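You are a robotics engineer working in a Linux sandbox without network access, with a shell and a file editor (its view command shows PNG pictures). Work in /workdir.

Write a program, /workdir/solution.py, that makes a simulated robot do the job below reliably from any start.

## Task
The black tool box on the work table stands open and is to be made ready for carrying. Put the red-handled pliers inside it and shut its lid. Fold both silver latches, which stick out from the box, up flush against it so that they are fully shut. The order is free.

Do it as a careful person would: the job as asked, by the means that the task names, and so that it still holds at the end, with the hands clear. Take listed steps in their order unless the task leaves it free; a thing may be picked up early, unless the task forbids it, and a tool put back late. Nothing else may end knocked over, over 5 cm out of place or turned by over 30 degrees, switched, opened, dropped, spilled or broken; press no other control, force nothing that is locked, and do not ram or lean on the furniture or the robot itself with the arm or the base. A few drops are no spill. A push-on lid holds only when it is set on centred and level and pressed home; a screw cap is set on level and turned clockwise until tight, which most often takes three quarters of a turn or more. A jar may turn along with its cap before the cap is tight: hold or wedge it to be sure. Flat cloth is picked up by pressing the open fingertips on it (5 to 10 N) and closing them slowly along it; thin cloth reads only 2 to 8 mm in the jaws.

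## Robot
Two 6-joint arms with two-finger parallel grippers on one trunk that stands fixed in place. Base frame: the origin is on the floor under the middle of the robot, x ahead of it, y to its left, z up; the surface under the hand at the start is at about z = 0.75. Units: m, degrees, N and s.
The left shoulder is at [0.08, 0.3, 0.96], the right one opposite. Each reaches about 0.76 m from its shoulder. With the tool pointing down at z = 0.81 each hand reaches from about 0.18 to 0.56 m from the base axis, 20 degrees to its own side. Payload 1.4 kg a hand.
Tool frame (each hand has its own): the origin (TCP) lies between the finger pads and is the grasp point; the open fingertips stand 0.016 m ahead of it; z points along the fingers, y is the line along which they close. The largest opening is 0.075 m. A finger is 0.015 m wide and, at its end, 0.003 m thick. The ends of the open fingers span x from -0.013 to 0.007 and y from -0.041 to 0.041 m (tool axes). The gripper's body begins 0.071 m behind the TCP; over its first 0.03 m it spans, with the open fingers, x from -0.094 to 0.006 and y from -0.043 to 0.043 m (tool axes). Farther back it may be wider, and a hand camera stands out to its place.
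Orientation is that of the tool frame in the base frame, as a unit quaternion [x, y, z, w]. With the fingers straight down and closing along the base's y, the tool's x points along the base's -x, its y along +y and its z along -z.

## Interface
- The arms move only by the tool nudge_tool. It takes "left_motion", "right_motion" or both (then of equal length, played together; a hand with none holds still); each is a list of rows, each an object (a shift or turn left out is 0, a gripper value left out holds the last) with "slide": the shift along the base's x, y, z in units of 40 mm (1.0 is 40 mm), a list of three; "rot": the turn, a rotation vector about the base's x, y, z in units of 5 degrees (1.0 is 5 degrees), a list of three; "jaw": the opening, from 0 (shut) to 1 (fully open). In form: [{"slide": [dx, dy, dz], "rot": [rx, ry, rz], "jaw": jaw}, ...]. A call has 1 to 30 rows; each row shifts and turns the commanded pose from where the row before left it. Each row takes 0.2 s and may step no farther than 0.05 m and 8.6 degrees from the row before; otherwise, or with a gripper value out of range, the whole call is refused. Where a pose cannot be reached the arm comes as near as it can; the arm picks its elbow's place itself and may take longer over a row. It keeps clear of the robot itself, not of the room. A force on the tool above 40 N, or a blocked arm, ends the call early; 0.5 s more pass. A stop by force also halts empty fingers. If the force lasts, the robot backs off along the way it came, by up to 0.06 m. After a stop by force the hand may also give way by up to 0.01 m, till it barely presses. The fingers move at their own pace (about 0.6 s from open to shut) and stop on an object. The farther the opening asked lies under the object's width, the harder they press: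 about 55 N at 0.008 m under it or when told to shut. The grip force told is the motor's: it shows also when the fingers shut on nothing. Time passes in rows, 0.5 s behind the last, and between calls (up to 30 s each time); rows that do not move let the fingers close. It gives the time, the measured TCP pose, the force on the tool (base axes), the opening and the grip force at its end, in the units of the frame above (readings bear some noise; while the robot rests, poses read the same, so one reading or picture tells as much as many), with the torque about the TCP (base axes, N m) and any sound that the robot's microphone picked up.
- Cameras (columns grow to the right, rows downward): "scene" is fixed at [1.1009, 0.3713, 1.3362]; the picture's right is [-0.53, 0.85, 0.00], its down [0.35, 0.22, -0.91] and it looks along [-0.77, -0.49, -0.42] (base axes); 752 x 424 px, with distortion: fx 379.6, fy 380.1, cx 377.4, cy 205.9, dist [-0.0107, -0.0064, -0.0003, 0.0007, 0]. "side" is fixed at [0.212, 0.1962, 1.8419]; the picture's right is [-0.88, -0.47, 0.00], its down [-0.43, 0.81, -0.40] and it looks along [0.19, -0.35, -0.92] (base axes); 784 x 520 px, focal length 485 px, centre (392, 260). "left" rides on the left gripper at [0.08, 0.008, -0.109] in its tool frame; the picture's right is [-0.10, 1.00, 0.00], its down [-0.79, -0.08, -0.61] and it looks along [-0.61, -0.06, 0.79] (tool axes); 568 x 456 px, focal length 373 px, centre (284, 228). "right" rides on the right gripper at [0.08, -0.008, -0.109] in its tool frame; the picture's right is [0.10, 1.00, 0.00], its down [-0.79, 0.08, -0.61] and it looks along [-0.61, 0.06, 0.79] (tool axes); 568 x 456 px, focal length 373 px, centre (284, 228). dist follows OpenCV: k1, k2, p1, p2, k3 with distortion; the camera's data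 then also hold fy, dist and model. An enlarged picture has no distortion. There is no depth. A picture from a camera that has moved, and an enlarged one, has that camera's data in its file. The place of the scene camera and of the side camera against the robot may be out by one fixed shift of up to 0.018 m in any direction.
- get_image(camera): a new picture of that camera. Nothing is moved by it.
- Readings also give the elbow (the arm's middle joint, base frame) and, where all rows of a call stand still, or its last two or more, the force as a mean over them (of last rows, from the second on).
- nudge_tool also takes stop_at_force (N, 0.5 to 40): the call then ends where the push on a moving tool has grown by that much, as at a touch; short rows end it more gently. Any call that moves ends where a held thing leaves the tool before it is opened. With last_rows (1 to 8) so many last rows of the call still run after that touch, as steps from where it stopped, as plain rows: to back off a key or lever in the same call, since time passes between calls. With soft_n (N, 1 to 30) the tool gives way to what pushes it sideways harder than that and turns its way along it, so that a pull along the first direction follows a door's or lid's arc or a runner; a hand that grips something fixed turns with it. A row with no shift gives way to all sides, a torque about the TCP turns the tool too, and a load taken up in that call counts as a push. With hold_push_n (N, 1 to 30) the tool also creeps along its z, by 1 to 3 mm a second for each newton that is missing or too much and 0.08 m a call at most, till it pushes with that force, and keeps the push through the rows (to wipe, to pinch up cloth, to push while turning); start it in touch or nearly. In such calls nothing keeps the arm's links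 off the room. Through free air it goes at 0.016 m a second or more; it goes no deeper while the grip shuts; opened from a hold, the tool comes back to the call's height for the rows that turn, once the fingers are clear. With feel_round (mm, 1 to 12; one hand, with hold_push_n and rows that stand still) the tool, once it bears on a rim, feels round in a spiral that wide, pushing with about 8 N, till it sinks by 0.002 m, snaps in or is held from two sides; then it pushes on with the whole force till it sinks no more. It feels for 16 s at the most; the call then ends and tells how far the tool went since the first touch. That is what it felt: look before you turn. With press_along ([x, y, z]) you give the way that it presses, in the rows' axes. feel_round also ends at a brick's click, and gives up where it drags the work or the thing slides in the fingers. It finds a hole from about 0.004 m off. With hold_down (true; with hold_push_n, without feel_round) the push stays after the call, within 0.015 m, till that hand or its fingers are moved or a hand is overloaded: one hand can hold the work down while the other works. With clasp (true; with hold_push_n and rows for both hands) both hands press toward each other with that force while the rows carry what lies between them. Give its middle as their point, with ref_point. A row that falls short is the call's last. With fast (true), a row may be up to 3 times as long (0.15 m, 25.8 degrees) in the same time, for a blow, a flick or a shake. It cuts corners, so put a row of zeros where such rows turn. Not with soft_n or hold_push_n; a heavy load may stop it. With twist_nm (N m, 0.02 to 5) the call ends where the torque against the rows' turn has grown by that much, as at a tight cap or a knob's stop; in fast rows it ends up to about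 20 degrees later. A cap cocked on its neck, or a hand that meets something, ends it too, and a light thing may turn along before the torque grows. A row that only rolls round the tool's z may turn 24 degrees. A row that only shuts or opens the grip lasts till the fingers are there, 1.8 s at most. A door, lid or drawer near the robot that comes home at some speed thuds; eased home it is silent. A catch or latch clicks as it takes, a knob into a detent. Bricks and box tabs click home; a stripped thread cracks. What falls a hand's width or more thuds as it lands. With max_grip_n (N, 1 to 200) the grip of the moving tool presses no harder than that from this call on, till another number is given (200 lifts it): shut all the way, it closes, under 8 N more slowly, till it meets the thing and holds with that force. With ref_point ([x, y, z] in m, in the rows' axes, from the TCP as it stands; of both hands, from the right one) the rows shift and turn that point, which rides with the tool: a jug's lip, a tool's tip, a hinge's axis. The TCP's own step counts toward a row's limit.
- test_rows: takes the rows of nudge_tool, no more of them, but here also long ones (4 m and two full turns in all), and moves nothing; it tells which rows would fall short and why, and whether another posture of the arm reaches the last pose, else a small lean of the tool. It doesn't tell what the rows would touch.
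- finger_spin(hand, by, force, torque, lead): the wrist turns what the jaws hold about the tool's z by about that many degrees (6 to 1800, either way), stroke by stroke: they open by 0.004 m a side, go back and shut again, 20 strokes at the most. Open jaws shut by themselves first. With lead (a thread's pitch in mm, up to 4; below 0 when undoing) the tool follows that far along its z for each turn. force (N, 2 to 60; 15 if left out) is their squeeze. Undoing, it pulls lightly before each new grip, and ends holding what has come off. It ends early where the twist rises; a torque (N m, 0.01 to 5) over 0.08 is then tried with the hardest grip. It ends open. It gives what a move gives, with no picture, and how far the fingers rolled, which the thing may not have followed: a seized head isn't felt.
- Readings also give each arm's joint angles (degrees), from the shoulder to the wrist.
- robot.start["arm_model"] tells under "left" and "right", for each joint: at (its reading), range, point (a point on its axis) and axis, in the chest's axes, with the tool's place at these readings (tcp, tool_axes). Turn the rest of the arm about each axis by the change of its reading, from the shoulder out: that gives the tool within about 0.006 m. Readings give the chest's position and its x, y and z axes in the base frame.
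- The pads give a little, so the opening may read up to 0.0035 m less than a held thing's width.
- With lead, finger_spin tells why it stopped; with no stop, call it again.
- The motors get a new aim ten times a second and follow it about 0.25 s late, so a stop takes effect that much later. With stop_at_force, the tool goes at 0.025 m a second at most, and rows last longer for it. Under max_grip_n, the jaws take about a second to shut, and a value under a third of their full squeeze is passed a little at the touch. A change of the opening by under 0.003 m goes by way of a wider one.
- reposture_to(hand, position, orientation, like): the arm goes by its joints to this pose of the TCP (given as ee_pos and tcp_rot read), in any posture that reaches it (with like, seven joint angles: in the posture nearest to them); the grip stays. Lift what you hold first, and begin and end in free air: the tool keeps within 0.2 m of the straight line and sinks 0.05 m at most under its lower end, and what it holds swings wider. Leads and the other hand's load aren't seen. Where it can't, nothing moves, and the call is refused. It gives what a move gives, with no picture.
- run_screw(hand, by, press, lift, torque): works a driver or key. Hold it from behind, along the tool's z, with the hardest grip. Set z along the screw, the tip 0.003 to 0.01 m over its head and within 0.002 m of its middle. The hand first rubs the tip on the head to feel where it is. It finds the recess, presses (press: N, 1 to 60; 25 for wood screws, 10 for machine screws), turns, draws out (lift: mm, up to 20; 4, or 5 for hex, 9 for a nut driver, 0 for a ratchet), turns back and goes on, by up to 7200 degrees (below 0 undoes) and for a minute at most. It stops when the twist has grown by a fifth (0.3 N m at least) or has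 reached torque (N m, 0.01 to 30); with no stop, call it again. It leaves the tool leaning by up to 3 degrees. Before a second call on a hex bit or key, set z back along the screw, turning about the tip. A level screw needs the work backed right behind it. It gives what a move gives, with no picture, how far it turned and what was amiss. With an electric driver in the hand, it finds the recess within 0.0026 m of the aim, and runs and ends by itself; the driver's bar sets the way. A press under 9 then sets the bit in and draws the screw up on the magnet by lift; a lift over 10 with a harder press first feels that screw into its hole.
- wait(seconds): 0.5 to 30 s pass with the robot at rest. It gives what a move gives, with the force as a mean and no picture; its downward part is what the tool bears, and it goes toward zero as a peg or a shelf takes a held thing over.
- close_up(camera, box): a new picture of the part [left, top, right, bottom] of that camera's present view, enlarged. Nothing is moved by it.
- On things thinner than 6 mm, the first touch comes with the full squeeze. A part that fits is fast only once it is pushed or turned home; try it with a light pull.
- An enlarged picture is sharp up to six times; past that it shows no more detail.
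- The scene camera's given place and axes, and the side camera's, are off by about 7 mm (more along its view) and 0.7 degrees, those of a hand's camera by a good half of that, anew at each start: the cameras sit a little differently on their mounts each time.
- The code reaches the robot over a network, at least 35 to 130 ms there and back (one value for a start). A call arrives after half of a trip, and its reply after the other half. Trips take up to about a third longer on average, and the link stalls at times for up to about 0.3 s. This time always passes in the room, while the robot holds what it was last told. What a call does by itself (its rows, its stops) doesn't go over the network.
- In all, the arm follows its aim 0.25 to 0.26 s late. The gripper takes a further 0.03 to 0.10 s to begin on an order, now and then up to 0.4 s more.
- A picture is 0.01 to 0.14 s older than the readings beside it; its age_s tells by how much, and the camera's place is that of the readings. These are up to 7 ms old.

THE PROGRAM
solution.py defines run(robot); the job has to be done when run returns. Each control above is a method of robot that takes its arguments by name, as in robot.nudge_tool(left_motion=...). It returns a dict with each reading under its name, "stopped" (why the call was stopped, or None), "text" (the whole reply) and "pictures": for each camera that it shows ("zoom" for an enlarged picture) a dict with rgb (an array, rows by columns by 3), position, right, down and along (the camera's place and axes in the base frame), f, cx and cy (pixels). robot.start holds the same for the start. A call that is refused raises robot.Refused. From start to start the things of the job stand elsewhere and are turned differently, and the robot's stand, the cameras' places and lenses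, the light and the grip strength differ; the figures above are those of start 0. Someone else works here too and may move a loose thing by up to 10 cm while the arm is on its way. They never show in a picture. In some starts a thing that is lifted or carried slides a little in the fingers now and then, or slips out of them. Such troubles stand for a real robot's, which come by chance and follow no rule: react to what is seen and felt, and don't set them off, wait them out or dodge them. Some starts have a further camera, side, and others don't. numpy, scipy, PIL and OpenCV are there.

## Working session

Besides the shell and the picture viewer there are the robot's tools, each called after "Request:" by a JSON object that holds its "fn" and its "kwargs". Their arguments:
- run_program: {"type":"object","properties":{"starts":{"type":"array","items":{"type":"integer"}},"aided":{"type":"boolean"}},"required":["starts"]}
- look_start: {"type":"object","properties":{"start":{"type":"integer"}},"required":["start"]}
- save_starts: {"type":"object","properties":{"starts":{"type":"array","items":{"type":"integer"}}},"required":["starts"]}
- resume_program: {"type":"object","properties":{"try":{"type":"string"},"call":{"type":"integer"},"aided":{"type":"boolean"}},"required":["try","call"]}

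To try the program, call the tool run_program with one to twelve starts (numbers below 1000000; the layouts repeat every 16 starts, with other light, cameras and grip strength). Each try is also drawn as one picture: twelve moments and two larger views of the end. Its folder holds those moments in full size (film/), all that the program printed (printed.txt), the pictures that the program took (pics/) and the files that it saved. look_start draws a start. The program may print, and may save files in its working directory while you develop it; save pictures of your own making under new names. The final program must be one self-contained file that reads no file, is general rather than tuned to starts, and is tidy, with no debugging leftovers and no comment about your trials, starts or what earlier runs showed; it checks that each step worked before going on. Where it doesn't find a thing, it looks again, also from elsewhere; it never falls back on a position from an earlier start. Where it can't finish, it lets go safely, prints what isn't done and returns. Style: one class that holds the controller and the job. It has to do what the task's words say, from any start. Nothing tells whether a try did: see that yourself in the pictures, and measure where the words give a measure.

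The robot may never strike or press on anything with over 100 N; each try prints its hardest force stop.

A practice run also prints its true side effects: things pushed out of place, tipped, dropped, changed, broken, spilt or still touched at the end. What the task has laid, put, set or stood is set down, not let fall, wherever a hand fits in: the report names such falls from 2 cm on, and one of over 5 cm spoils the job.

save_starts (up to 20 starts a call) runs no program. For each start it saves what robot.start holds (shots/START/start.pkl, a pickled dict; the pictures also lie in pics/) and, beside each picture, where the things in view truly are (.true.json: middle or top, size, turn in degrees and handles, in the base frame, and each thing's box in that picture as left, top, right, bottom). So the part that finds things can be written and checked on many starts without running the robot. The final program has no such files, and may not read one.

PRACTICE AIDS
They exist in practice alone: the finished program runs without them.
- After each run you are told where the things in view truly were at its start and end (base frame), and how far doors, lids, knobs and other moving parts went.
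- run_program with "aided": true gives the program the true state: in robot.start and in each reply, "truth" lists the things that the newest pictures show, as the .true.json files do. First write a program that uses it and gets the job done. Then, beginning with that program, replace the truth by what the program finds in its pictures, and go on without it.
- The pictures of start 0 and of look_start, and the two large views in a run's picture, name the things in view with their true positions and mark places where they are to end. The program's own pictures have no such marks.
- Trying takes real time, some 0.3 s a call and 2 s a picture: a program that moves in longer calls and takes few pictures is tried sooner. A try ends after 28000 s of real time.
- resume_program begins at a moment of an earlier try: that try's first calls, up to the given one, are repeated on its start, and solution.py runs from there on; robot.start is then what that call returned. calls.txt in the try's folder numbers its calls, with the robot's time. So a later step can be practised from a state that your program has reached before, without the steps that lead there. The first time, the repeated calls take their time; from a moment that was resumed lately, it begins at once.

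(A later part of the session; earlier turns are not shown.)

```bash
        fitted, expected = (np.bincount(self.edge_part[seen], values, 4) for values in (fitting, length))
        return {"view": view, "angles": angles, "information": information[:6, :6], "fitted": fitted,
                "expected": expected, "support": fitted.sum() - 0.4 * expected.sum()}

    def guesses_nearby(self, picture):
        """The likeliest poses of the box in the camera's frame, within the estimate's uncertainty."""
        view, slopes = self.predict(picture, self.state)
        spread = slopes @ self.covariance @ slopes.T + np.diag([0.002] * 3 + [0.003] * 3) ** 2
        seen = self.edges_in_sight(picture, view, self.angles)
        points, steps = (values[seen] for values in self.edges(self.angles))
        changes = np.zeros((1, 6))
        for scale, reach, kept in ((1.3, 9, 30), (0.5, 7, 12), (0.2, 3, 3)):
            scatter = scale * self.rng.multivariate_normal(np.zeros(6), spread, 2400)
            changes = np.vstack([changes, scatter + np.resize(changes, scatter.shape)])
            changes = changes[np.argsort(-self.edge_support(picture, view @ to_pose(changes), points, steps, reach))[:kept]]
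        return [view, *(view @ to_pose(changes))]

    def guesses_anywhere(self, picture):
        """The likeliest poses of the box in the camera's frame, from all over the table."""
        x, y, yaw = (v[:, 0] for v in grid(np.arange(0.3, 0.9, 0.016), np.arange(-0.55, 0.55, 0.016), np.arange(-110, 111, 5)))
        views = inv(self.camera_pose(picture)) @ shift(x, y, self.state[0, Z]) @ turn(Z, yaw)
        middles = np.array([(a, b, 0.02) for a in (-0.05, 0.05) for b in (-0.15, -0.05, 0.05, 0.15)])
        middles = np.vstack([middles, place(self.part_pose(LID, self.angles[LID]), middles + (0, 0, RIM + 0.01))])
        pixels, framed = self.project(picture, place(views, middles))
        u, v = np.moveaxis(np.rint(pixels * framed[..., None]).astype(int), -1, 0)
        dark = picture["light"] < np.log(110)
        plausible = np.flatnonzero(((dark[v, u] & framed).sum(1) >= 0.75 * framed.sum(1)) & (framed.mean(1) > 0.4))
        points, steps = self.edges(self.angles)
        support = np.zeros(len(plausible))
        for first in range(0, len(plausible), 3000):
            batch = plausible[first:first + 3000]
            support[first:first + 3000] = self.edge_support(picture, views[batch], points[::7], steps[::7], 9)
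        chosen = []
        for i in plausible[np.argsort(-support)[:1500]]:
            if len(chosen) < 40 and all(np.hypot(x[i] - x[j], y[i] - y[j]) > 0.03 or abs(yaw[i] - yaw[j]) > 8 for j in chosen):
                chosen.append(i)
        guesses = []
        for view in views[chosen]:
            seen = self.edges_in_sight(picture, view, self.angles)
            for scale, reach in ((1.0, 7), (0.4, 3)):
                near = view @ to_pose(scale * self.rng.normal(size=(300, 6)) * (0.01, 0.01, 0.008, 0.025, 0.025, 0.04))
                support = self.edge_support(picture, near, points[seen][::2], steps[seen][::2], reach)
                view = near[np.argmax(support)]
            guesses.append((support.max(), view))
        return [view for _, view in sorted(guesses, key=lambda guess: -guess[0])[:5]]

    def predict(self, picture, state):
        """The box's pose in the camera's frame, and how it changes with the state."""
        def view(values):
            return inv(self.camera_pose(picture, values)) @ self.box_from(values[0])

        expected = view(state)
        changes = 1e-5 * np.eye(state.size).reshape(-1, *state.shape)
        return expected, np.transpose([to_vector(inv(expected) @ view(state + change)) for change in changes]) / 1e-5

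    def loosen(self, row, spread):
        """Adds uncertainty to six values of the state."""
        index = 6 * self.ROWS[row] + np.arange(6)
        self.covariance[index, index] += np.square(spread)

    def box_may_have_slid(self, distance):
        self.loosen("box", (distance, distance, 0, 0, 0, 5 * distance))

    def fuse(self, picture, fit):
        """Takes a fit into the estimate, by an iterated Kalman step."""
        noise = inv(fit["information"] / 6 + np.eye(6)) + np.diag([0.001] * 3 + [0.002] * 3) ** 2
        state = self.state
        for _ in range(3):
            view, slopes = self.predict(picture, state)
            surprise = to_vector(inv(view) @ fit["view"]) + slopes @ (state - self.state).ravel()
            spread = slopes @ self.covariance @ slopes.T + noise
            if surprise @ np.linalg.solve(spread, surprise) > 30:
                self.box_may_have_slid(0.05)
                spread = slopes @ self.covariance @ slopes.T + noise
            gain = self.covariance @ slopes.T @ inv(spread)
            state = self.state + (gain @ surprise).reshape(state.shape)
        self.state, self.covariance = state, self.covariance - gain @ spread @ gain.T

    def observe(self, picture, anywhere=False):
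        """Fits the box to a picture and, if it fits well, brings the estimate up to date."""
        name = picture["name"]
        if name in SIDES:
            moved = norm(picture["joints"] - self.last_look[name])
            self.loosen(name + " arm", np.radians(np.full(6, 0.1 + 0.2 * np.sqrt(moved))))
            self.last_look[name] = picture["joints"]
        guesses = self.guesses_anywhere(picture) if anywhere else self.guesses_nearby(picture)
        fits = [self.fit_box(picture, view, (6, 5, 4, 3, 2, 2)) for view in guesses]
        fit = max(fits, key=lambda fit: fit["support"], default=None)
        if fit is None or fit["expected"].sum() < 500 or fit["fitted"].sum() < 0.6 * fit["expected"].sum():
            return None
        if anywhere:
            box = self.camera_pose(picture) @ fit["view"]
            self.state[0, [0, 1, 5]] = box[X, 3], box[Y, 3], np.arctan2(box[Y, X], box[X, X])
            self.box_may_have_slid(0.1)
        self.fuse(picture, fit)
        self.box_found = True
        if fit["fitted"][LID] > max(150, 0.6 * fit["expected"][LID]):
            self.angles[LID] = fit["angles"][LID]
        return fit

    def measure_angle(self, part, pictures):
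        """The angle at which the lid or a latch fits the pictures best, and the support for each angle."""
        candidates = np.arange(0, WIDE_OPEN[part] + 1, 2.5)
        support = np.zeros(len(candidates))
        for picture in pictures:
            view = inv(self.camera_pose(picture)) @ self.box
            for i, angle in enumerate(candidates):
                angles = np.where(np.arange(4) == part, angle, self.angles)
                seen = self.edges_in_sight(picture, view, angles) & (self.edge_part == part)
                points, steps = (values[seen] for values in self.edges(angles))
                support[i] += self.edge_support(picture, view, points, steps, 5 if part == LID else 3)
        return candidates[np.argmax(support)], support

    def find_box(self, lid_moved=False):
        """Looks for the box with the fixed cameras, and with the hands' if these do not show it."""
        pictures = [self.take_picture(camera) for camera in self.fixed_cameras]
        if lid_moved:
            self.angles[LID] = self.measure_angle(LID, pictures)[0]
        if self.box_found and any([self.observe(picture) for picture in pictures]):
            return
        for picture in pictures:
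            if self.observe(picture, anywhere=True):
                for other in pictures:
                    if other is not picture:
                        self.observe(other)
                return
        for heading in (0, -25, 25):
            for side in SIDES:
                inward = (heading - 30) * (1 if side == "left" else -1)
                self.travel(side, shift(*self.shoulder[side]) @ turn(Z, inward) @ shift(0.27, 0, 0.16) @ leaning(0, 25))
                found = self.observe(self.take_picture(side), anywhere=True)
                self.park(side)
                if found:
                    return
        raise RuntimeError("the tool box was not found")

    def sight_box(self, side, before=None):
        """Looks at the box with a hand's camera, if possible from a posture like that of the pose before."""
        for attempt in range(4):
            near = self.inverse(side, before)[0] if before is not None and attempt < 2 else None
            self.travel(side, self.viewpoint(side, place(self.box, self.edges(self.angles)[0]), self.edge_number, near))
            if self.observe(self.take_picture(side)):
                return
            self.box_may_have_slid(0.005)
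            self.find_box()
        raise RuntimeError(f"the {side} hand's camera does not find the box")

    # ------------------------------------------------------------------ finding the pliers

    @staticmethod
    def pliers_pattern(x, y):
        """Weights over the pliers' plane: for red on the handles and none around, and for steel."""
        off_handle = np.hypot(x - np.clip(x, HANDLE_X[0], HANDLE_X[-1]), abs(y) - np.interp(x, HANDLE_X, HANDLE_Y))
        off_head = np.hypot(x - np.clip(x, 0.045, 0.08), y)
        red = 1.0 * (off_handle < 0.0065) - 0.6 * ((off_handle > 0.009) & (off_handle < 0.022))
        steel = 1.0 * (off_head < 0.009) - 0.6 * ((off_head > 0.014) & (off_head < 0.024) & (x > 0.04))
        return red.astype(np.float32), steel.astype(np.float32)

    def plane_view(self, picture, plane, x, y):
        """Redness, brightness and visibility of points (x, y) on a plane."""
        camera = self.camera_pose(picture)
        points = place(plane, np.stack([x.ravel(), y.ravel(), 0 * x.ravel()], 1))
        pixels, seen = self.project(picture, place(inv(camera), points))
        coarse = np.zeros(x.shape, bool)
        coarse[::3, ::3] = True
        free = self.unblocked(points[coarse.ravel()], camera[:3, 3], self.solids(), self.robot_balls())
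        free = np.kron(free.reshape(x[::3, ::3].shape), np.ones((3, 3), bool))[:x.shape[0], :x.shape[1]]
        u, v = pixels.astype(np.float32).T.reshape(2, *x.shape)
        r, g, b = cv2.remap(picture["rgb"].astype(np.float32), u, v, cv2.INTER_LINEAR).transpose(2, 0, 1)
        red = np.clip(((r - np.maximum(g, b)) / (r + 15) - 0.15) / 0.2, 0, 1) * np.clip(3 - 10 * (g - b) / (r + 15), 0, 1)
        framed = seen.reshape(x.shape)
        return red * framed, np.clip((np.minimum(g, b) - 50) / 70, 0, 1) * framed, framed & free

    def match_pliers(self, picture, plane, half, cell=0.002):
        """The pliers' pose on a plane, within half (x, y) of its origin, and their score; 1 is a full match."""
        x, y = np.meshgrid(*(np.arange(-h - 0.1, h + 0.1, cell) for h in half))
        red, bright, seen = self.plane_view(picture, plane, x, y)
        a, b = np.meshgrid(*[np.arange(-round(0.106 / cell), round(0.106 / cell) + 1) * cell] * 2)
        area = (self.pliers_pattern(a, b)[0] > 0).sum()
        best = (-np.inf,)
        for heading in np.arange(0, 360, 6):
            cos, sin = np.cos(np.radians(heading)), np.sin(np.radians(heading))
            handles, head = self.pliers_pattern(a * cos + b * sin, b * cos - a * sin)
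            score = cv2.filter2D(np.float32(red - 0.25 * seen), -1, handles, borderType=cv2.BORDER_CONSTANT)
            score += 0.6 * cv2.filter2D(np.float32(bright * seen), -1, head, borderType=cv2.BORDER_CONSTANT)
            score += 0.25 * handles.sum() * cv2.blur(np.float32(seen), (25, 25))
            i = np.unravel_index(np.argmax(score), score.shape)
            best = max(best, (score[i], x[i], y[i], heading))
        near = np.hypot(x - best[1], y - best[2]) < 0.12
        a, b = np.meshgrid(np.arange(-0.11, 0.11, 0.0015), np.arange(-0.045, 0.0451, 0.0015))
        handles, head = self.pliers_pattern(a, b)
        used = (handles != 0) | (head != 0)
        a, b, handles, head = a[used], b[used], handles[used], head[used]

        def sample(image, guess):
            cos, sin = np.cos(np.radians(guess[2])), np.sin(np.radians(guess[2]))
            u = (guess[0] / 1000 + a * cos - b * sin - x[0, 0]) / cell
            v = (guess[1] / 1000 + a * sin + b * cos - y[0, 0]) / cell
            return map_coordinates(image, [v, u], order=1)

        red, steel = cv2.GaussianBlur(np.float32(red), (0, 0), 0.8), np.float32(bright * seen)
        guess = np.array([1000 * best[1], 1000 * best[2], best[3]])
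        guess = minimize(lambda g: -sample(red, g) @ handles - 0.3 * sample(steel, g) @ head, guess, method="Nelder-Mead",
                         options={"initial_simplex": guess + 2 * np.eye(4, 3), "xatol": 0.2, "fatol": 1}).x
        redness, visible = sample(red, guess), sample(np.float32(seen), guess)
        shown = np.maximum(redness, visible)[handles > 0].sum()
        pose = plane @ shift(guess[0] / 1000, guess[1] / 1000) @ turn(Z, guess[2])
        return pose, redness @ handles / max(shown, 0.35 * (handles > 0).sum()), shown / (handles > 0).sum()
E
cat > dev/off.py <<'E'
import sys,pickle,json,time,numpy as np,cv2
sys.path.insert(0,'/workdir')
import main as M
from main import *
np.set_printoptions(suppress=True,precision=3,linewidth=170)
class Fake:
    Refused=KeyError
    def __init__(s,i,side=True):
        s.start=pickle.load(open(f'/workdir/shots/{i}/start.pkl','rb'))
        s.truth={(x['name'] if 'top' not in x else 'floor'):x for c in('side','scene','right') for x in json.load(open(f'/workdir/shots/{i}/pics/000_{c}.true.json'))['things']}
        if not side: del s.start['pictures']['side']
    def get_image(s,camera): return {'pictures':{camera:s.start['pictures'][camera]}}
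    def box(s):
        f=s.truth['floor'];return np.r_[f['top'],0.032,0.007,np.radians(f['yaw']+90)]
    def pliers(s):
        p=s.truth['pliers'];return shift(*p['centre'])@turn(Z,p['yaw'])@shift(0,0.0055)
def draw(j,pic,view,angles,g=0.6):
    im=(255*(pic['rgb'][:,:,::-1]/255.)**g).astype(np.uint8).copy()
    seen=j.edges_in_sight(pic,view,angles)
    for u in j.project(pic,place(view,j.edges(angles)[0][seen]))[0]: cv2.circle(im,(int(u[0]*8),int(u[1]*8)),8,(0,255,0),-1,cv2.LINE_AA,3)
    return im
E
cat > dev/t_box.py <<'E'
from off import *
import glob
ids=sorted(int(f.split('/')[-1]) for f in glob.glob('/workdir/shots/*'))
ids=ids[int(sys.argv[1])::int(sys.argv[2])]
for i in ids:
    out=f'{i:3d}'
    for cam in('scene','side'):
        r=Fake(i);j=ToolBoxPacker(r);t=time.time();pic=j.take_picture(cam)
        fits=[j.fit_box(pic,v,(6,5,4,3,2,2)) for v in j.guesses_anywhere(pic)]
        def err(f):
            d=to_vector(inv(j.box_from(r.box()))@j.camera_pose(pic)@f['view']);return norm(d[:3])*1000,np.degrees(norm(d[3:]))
        f=max(fits,key=lambda f:f['support']);e=err(f)
        bad=[g['fitted'].sum()/g['expected'].sum() for g in fits if err(g)[0]>50 or err(g)[1]>6]
        out+=f" | {cam} err {e[0]:4.0f} {e[1]:4.1f} q {f['fitted'].sum()/f['expected'].sum():.2f} n {f['expected'].sum():5.0f} lid {f['angles'][1]:.0f} badq {max(bad,default=0):.2f} t {time.time()-t:.1f}"
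    print(out,flush=True)
E
cd dev; export OMP_NUM_THREADS=1 OPENBLAS_NUM_THREADS=1; (python3 t_box.py 0 2 > /tmp/a.txt 2>&1 & python3 t_box.py 1 2 > /tmp/b.txt 2>&1; wait); sort -n /tmp/a.txt /tmp/b.txt
```

```text
  0 | scene err   14  0.4 q 0.87 n  2787 lid 105 badq 0.00 t 3.2 | side err    4  1.0 q 0.89 n  3588 lid 105 badq 0.00 t 3.4
  1 | scene err   14  0.8 q 0.90 n  2976 lid 105 badq 0.00 t 3.4 | side err    9  0.4 q 0.87 n  4325 lid 105 badq 0.00 t 3.4
  2 | scene err   22  0.8 q 0.77 n  3044 lid 104 badq 0.00 t 3.1 | side err   20  1.5 q 0.80 n  4436 lid 105 badq 0.00 t 3.5
  3 | scene err   14  0.8 q 0.88 n  3069 lid 105 badq 0.00 t 3.0 | side err   15  0.9 q 0.88 n  4188 lid 105 badq 0.00 t 3.1
  4 | scene err   18  1.3 q 0.82 n  3091 lid 105 badq 0.00 t 3.0 | side err   15  1.7 q 0.82 n  3554 lid 105 badq 0.00 t 3.0
  5 | scene err   21  0.5 q 0.95 n  2313 lid 105 badq 0.00 t 3.1 | side err   21  1.4 q 0.84 n  4032 lid 105 badq 0.00 t 3.0
  6 | scene err   30  0.9 q 0.86 n  2122 lid 105 badq 0.51 t 3.2 | side err   10  1.1 q 0.89 n  4057 lid 105 badq 0.00 t 3.3
  7 | scene err    7  1.1 q 0.81 n  3112 lid 105 badq 0.00 t 2.8 | side err   17  1.3 q 0.91 n  3007 lid 105 badq 0.00 t 2.8
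  8 | scene err   15  1.3 q 0.83 n  2874 lid 105 badq 0.00 t 2.5 | side err    5  0.9 q 0.92 n  3676 lid 105 badq 0.00 t 3.1
  9 | scene err   12  0.7 q 0.90 n  2808 lid 105 badq 0.00 t 2.7 | side err   14  0.8 q 0.93 n  3957 lid 105 badq 0.00 t 2.9
 10 | scene err    3  1.4 q 0.81 n  3018 lid 105 badq 0.00 t 2.8 | side err   11  1.1 q 0.89 n  3505 lid 105 badq 0.00 t 3.6
 11 | scene err    7  0.9 q 0.81 n  2906 lid 105 badq 0.00 t 3.0 | side err    8  2.5 q 0.79 n  3169 lid 105 badq 0.00 t 3.2
 12 | scene err   12  0.7 q 0.92 n  1125 lid 105 badq 0.00 t 2.7 | side err    5  1.3 q 0.83 n  3773 lid 105 badq 0.00 t 3.2
 13 | scene err    9  0.8 q 0.73 n  2864 lid 105 badq 0.57 t 3.0 | side err   19  1.9 q 0.87 n  3357 lid 105 badq 0.00 t 2.8
 14 | scene err   13  0.5 q 0.77 n  2989 lid 105 badq 0.00 t 2.9 | side err   14  0.7 q 0.87 n  4128 lid 105 badq 0.00 t 2.8
 15 | scene err   19  0.7 q 0.82 n  2950 lid 105 badq 0.00 t 3.3 | side err   15  1.1 q 0.88 n  3126 lid 105 badq 0.00 t 3.3
 16 | scene err   15  1.1 q 0.91 n  2913 lid 105 badq 0.00 t 2.9 | side err   11  0.7 q 0.87 n  3651 lid 105 badq 0.00 t 3.0
 17 | scene err   25  0.8 q 0.83 n  2850 lid 105 badq 0.00 t 2.7 | side err   11  1.2 q 0.89 n  4066 lid 105 badq 0.00 t 2.9
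 18 | scene err   14  1.1 q 0.87 n  2876 lid 105 badq 0.00 t 3.3 | side err   10  1.1 q 0.86 n  4221 lid 105 badq 0.00 t 3.1
 19 | scene err   23  0.9 q 0.91 n  2991 lid 105 badq 0.65 t 3.2 | side err   20  1.7 q 0.77 n  4037 lid 105 badq 0.00 t 2.5
 20 | scene err   12  0.2 q 0.77 n  2913 lid 105 badq 0.00 t 2.8 | side err   10  1.1 q 0.82 n  4442 lid 105 badq 0.00 t 2.6
 21 | scene err   18  0.8 q 0.89 n  2838 lid 105 badq 0.47 t 2.3 | side err   12  0.4 q 0.88 n  3803 lid 104 badq 0.00 t 2.6
 22 | scene err   37  0.7 q 0.91 n  1254 lid 105 badq 0.67 t 3.5 | side err   20  0.6 q 0.91 n  4095 lid 105 badq 0.00 t 3.2
 23 | scene err   13  0.5 q 0.85 n  2833 lid 105 badq 0.49 t 2.5 | side err   16  0.3 q 0.95 n  2790 lid 105 badq 0.00 t 3.2
 24 | scene err   16  2.2 q 0.90 n  3081 lid 105 badq 0.00 t 4.2 | side err   20  1.0 q 0.88 n  3716 lid 105 badq 0.00 t 3.6
 25 | scene err   17  1.0 q 0.82 n  2883 lid 105 badq 0.00 t 3.0 | side err   16  0.1 q 0.87 n  3301 lid 105 badq 0.00 t 3.8
 26 | scene err   23  0.6 q 0.86 n  2955 lid 105 badq 0.00 t 3.2 | side err    6  1.3 q 0.89 n  3408 lid 105 badq 0.00 t 2.9
 27 | scene err   13  0.9 q 0.92 n  2911 lid 105 badq 0.00 t 3.9 | side err   22  1.5 q 0.92 n  3317 lid 105 badq 0.00 t 3.2
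 28 | scene err   21  1.3 q 0.78 n  1372 lid 105 badq 0.47 t 2.6 | side err    5  1.1 q 0.82 n  3130 lid 105 badq 0.00 t 3.5
 29 | scene err   23  1.0 q 0.82 n  3067 lid 105 badq 0.00 t 3.1 | side err   21  1.1 q 0.88 n  4160 lid 105 badq 0.00 t 2.9
 30 | scene err   15  0.8 q 0.90 n  2862 lid 105 badq 0.00 t 3.2 | side err   16  1.2 q 0.85 n  4425 lid 105 badq 0.00 t 3.0
 31 | scene err   12  0.7 q 0.81 n  2738 lid 105 badq 0.00 t 3.1 | side err    8  1.1 q 0.90 n  2965 lid 105 badq 0.00 t 3.2
 32 | scene err   23  1.6 q 0.90 n  2956 lid 105 badq 0.00 t 3.6 | side err   11  1.1 q 0.92 n  2803 lid 105 badq 0.00 t 3.8
 33 | scene err   10  1.2 q 0.81 n  2904 lid 105 badq 0.00 t 2.9 | side err   16  1.5 q 0.89 n  3977 lid 105 badq 0.00 t 4.3
 34 | scene err   13  1.3 q 0.83 n  2756 lid 105 badq 0.00 t 3.0 | side err    5  0.3 q 0.89 n  3999 lid 104 badq 0.00 t 3.7
 35 | scene err   14  1.7 q 0.85 n  2852 lid 105 badq 0.00 t 5.2 | side err   18  1.4 q 0.87 n  3008 lid 105 badq 0.00 t 4.4
 36 | scene err   11  1.2 q 0.84 n  3060 lid 105 badq 0.00 t 3.2 | side err   13  1.6 q 0.80 n  3889 lid 105 badq 0.00 t 3.5
 37 | scene err   23  1.1 q 0.82 n  2953 lid 105 badq 0.00 t 3.2 | side err   11  0.4 q 0.89 n  2966 lid 105 badq 0.00 t 3.2
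 38 | scene err  518  3.3 q 0.55 n  2603 lid 104 badq 0.55 t 3.5 | side err   17  1.0 q 0.88 n  3856 lid 105 badq 0.00 t 3.1
 39 | scene err   26  1.3 q 0.76 n  3010 lid 105 badq 0.00 t 2.7 | side err   16  1.5 q 0.85 n  4397 lid 105 badq 0.00 t 3.3
 40 | scene err   19  1.5 q 0.85 n  3232 lid 105 badq 0.00 t 3.5 | side err   15  1.2 q 0.85 n  4230 lid 105 badq 0.00 t 5.3
 41 | scene err   22  0.6 q 0.87 n  2933 lid 105 badq 0.47 t 2.7 | side err   13  0.9 q 0.95 n  3856 lid 105 badq 0.00 t 3.8
 42 | scene err   44  1.1 q 0.76 n  2582 lid 105 badq 0.47 t 3.3 | side err   18  0.5 q 0.87 n  3459 lid 105 badq 0.00 t 4.0
 43 | scene err   11  0.6 q 0.94 n  2652 lid 105 badq 0.00 t 4.5 | side err   10  0.2 q 0.85 n  3986 lid 104 badq 0.00 t 3.8
 44 | scene err    7  0.5 q 0.89 n  2167 lid 103 badq 0.00 t 3.3 | side err    4  0.9 q 0.88 n  4093 lid 105 badq 0.00 t 5.4
 45 | scene err   26  1.3 q 0.92 n  2901 lid 105 badq 0.00 t 4.7 | side err    7  0.6 q 0.87 n  3523 lid 105 badq 0.00 t 3.6
 46 | scene err    2  0.8 q 0.87 n  2960 lid 105 badq 0.00 t 3.2 | side err    8  1.0 q 0.88 n  3677 lid 105 badq 0.00 t 3.1
 47 | scene err   16  1.1 q 0.89 n  2924 lid 105 badq 0.00 t 4.7 | side err   20  1.4 q 0.90 n  2836 lid 105 badq 0.00 t 2.9
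 48 | scene err   22  1.3 q 0.82 n  3057 lid 105 badq 0.00 t 3.2 | side err   21  0.2 q 0.87 n  3651 lid 104 badq 0.00 t 3.3
 49 | scene err    9  0.6 q 0.81 n  2902 lid 105 badq 0.00 t 3.4 | side err    6  0.9 q 0.87 n  4205 lid 105 badq 0.00 t 3.1
 50 | scene err    7  0.7 q 0.92 n  3041 lid 105 badq 0.00 t 3.2 | side err   16  1.1 q 0.83 n  4206 lid 105 badq 0.00 t 3.1
 51 | scene err   21  1.3 q 0.87 n  2832 lid 105 badq 0.00 t 3.2 | side err   16  0.9 q 0.90 n  3379 lid 105 badq 0.00 t 2.8
 52 | scene err   18  0.6 q 0.81 n  2902 lid 105 badq 0.00 t 3.1 | side err   12  1.4 q 0.85 n  4284 lid 105 badq 0.00 t 3.2
 53 | scene err   21  0.9 q 0.83 n  2868 lid 105 badq 0.00 t 3.1 | side err    5  0.8 q 0.77 n  4023 lid 105 badq 0.00 t 3.3
 54 | scene err   28  0.5 q 0.93 n  1067 lid 104 badq 0.00 t 2.8 | side err   14  0.8 q 0.93 n  3881 lid 105 badq 0.00 t 3.0
 55 | scene err   16  0.9 q 0.85 n  2932 lid 105 badq 0.00 t 2.9 | side err   18  0.4 q 0.86 n  4251 lid 105 badq 0.42 t 3.3
 56 | scene err   25  0.9 q 0.83 n  2990 lid 105 badq 0.00 t 2.8 | side err    5  1.5 q 0.83 n  3279 lid 105 badq 0.00 t 3.0
 57 | scene err   23  1.1 q 0.89 n  2904 lid 105 badq 0.00 t 2.8 | side err   11  0.8 q 0.97 n  3091 lid 105 badq 0.00 t 2.6
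 58 | scene err   21  0.4 q 0.78 n  2695 lid 105 badq 0.47 t 2.4 | side err   20  0.9 q 0.88 n  4465 lid 105 badq 0.00 t 2.7
 60 | scene err   15  0.7 q 0.89 n  1394 lid 104 badq 0.70 t 2.3 | side err   17  2.1 q 0.80 n  2887 lid 105 badq 0.00 t 2.8
```

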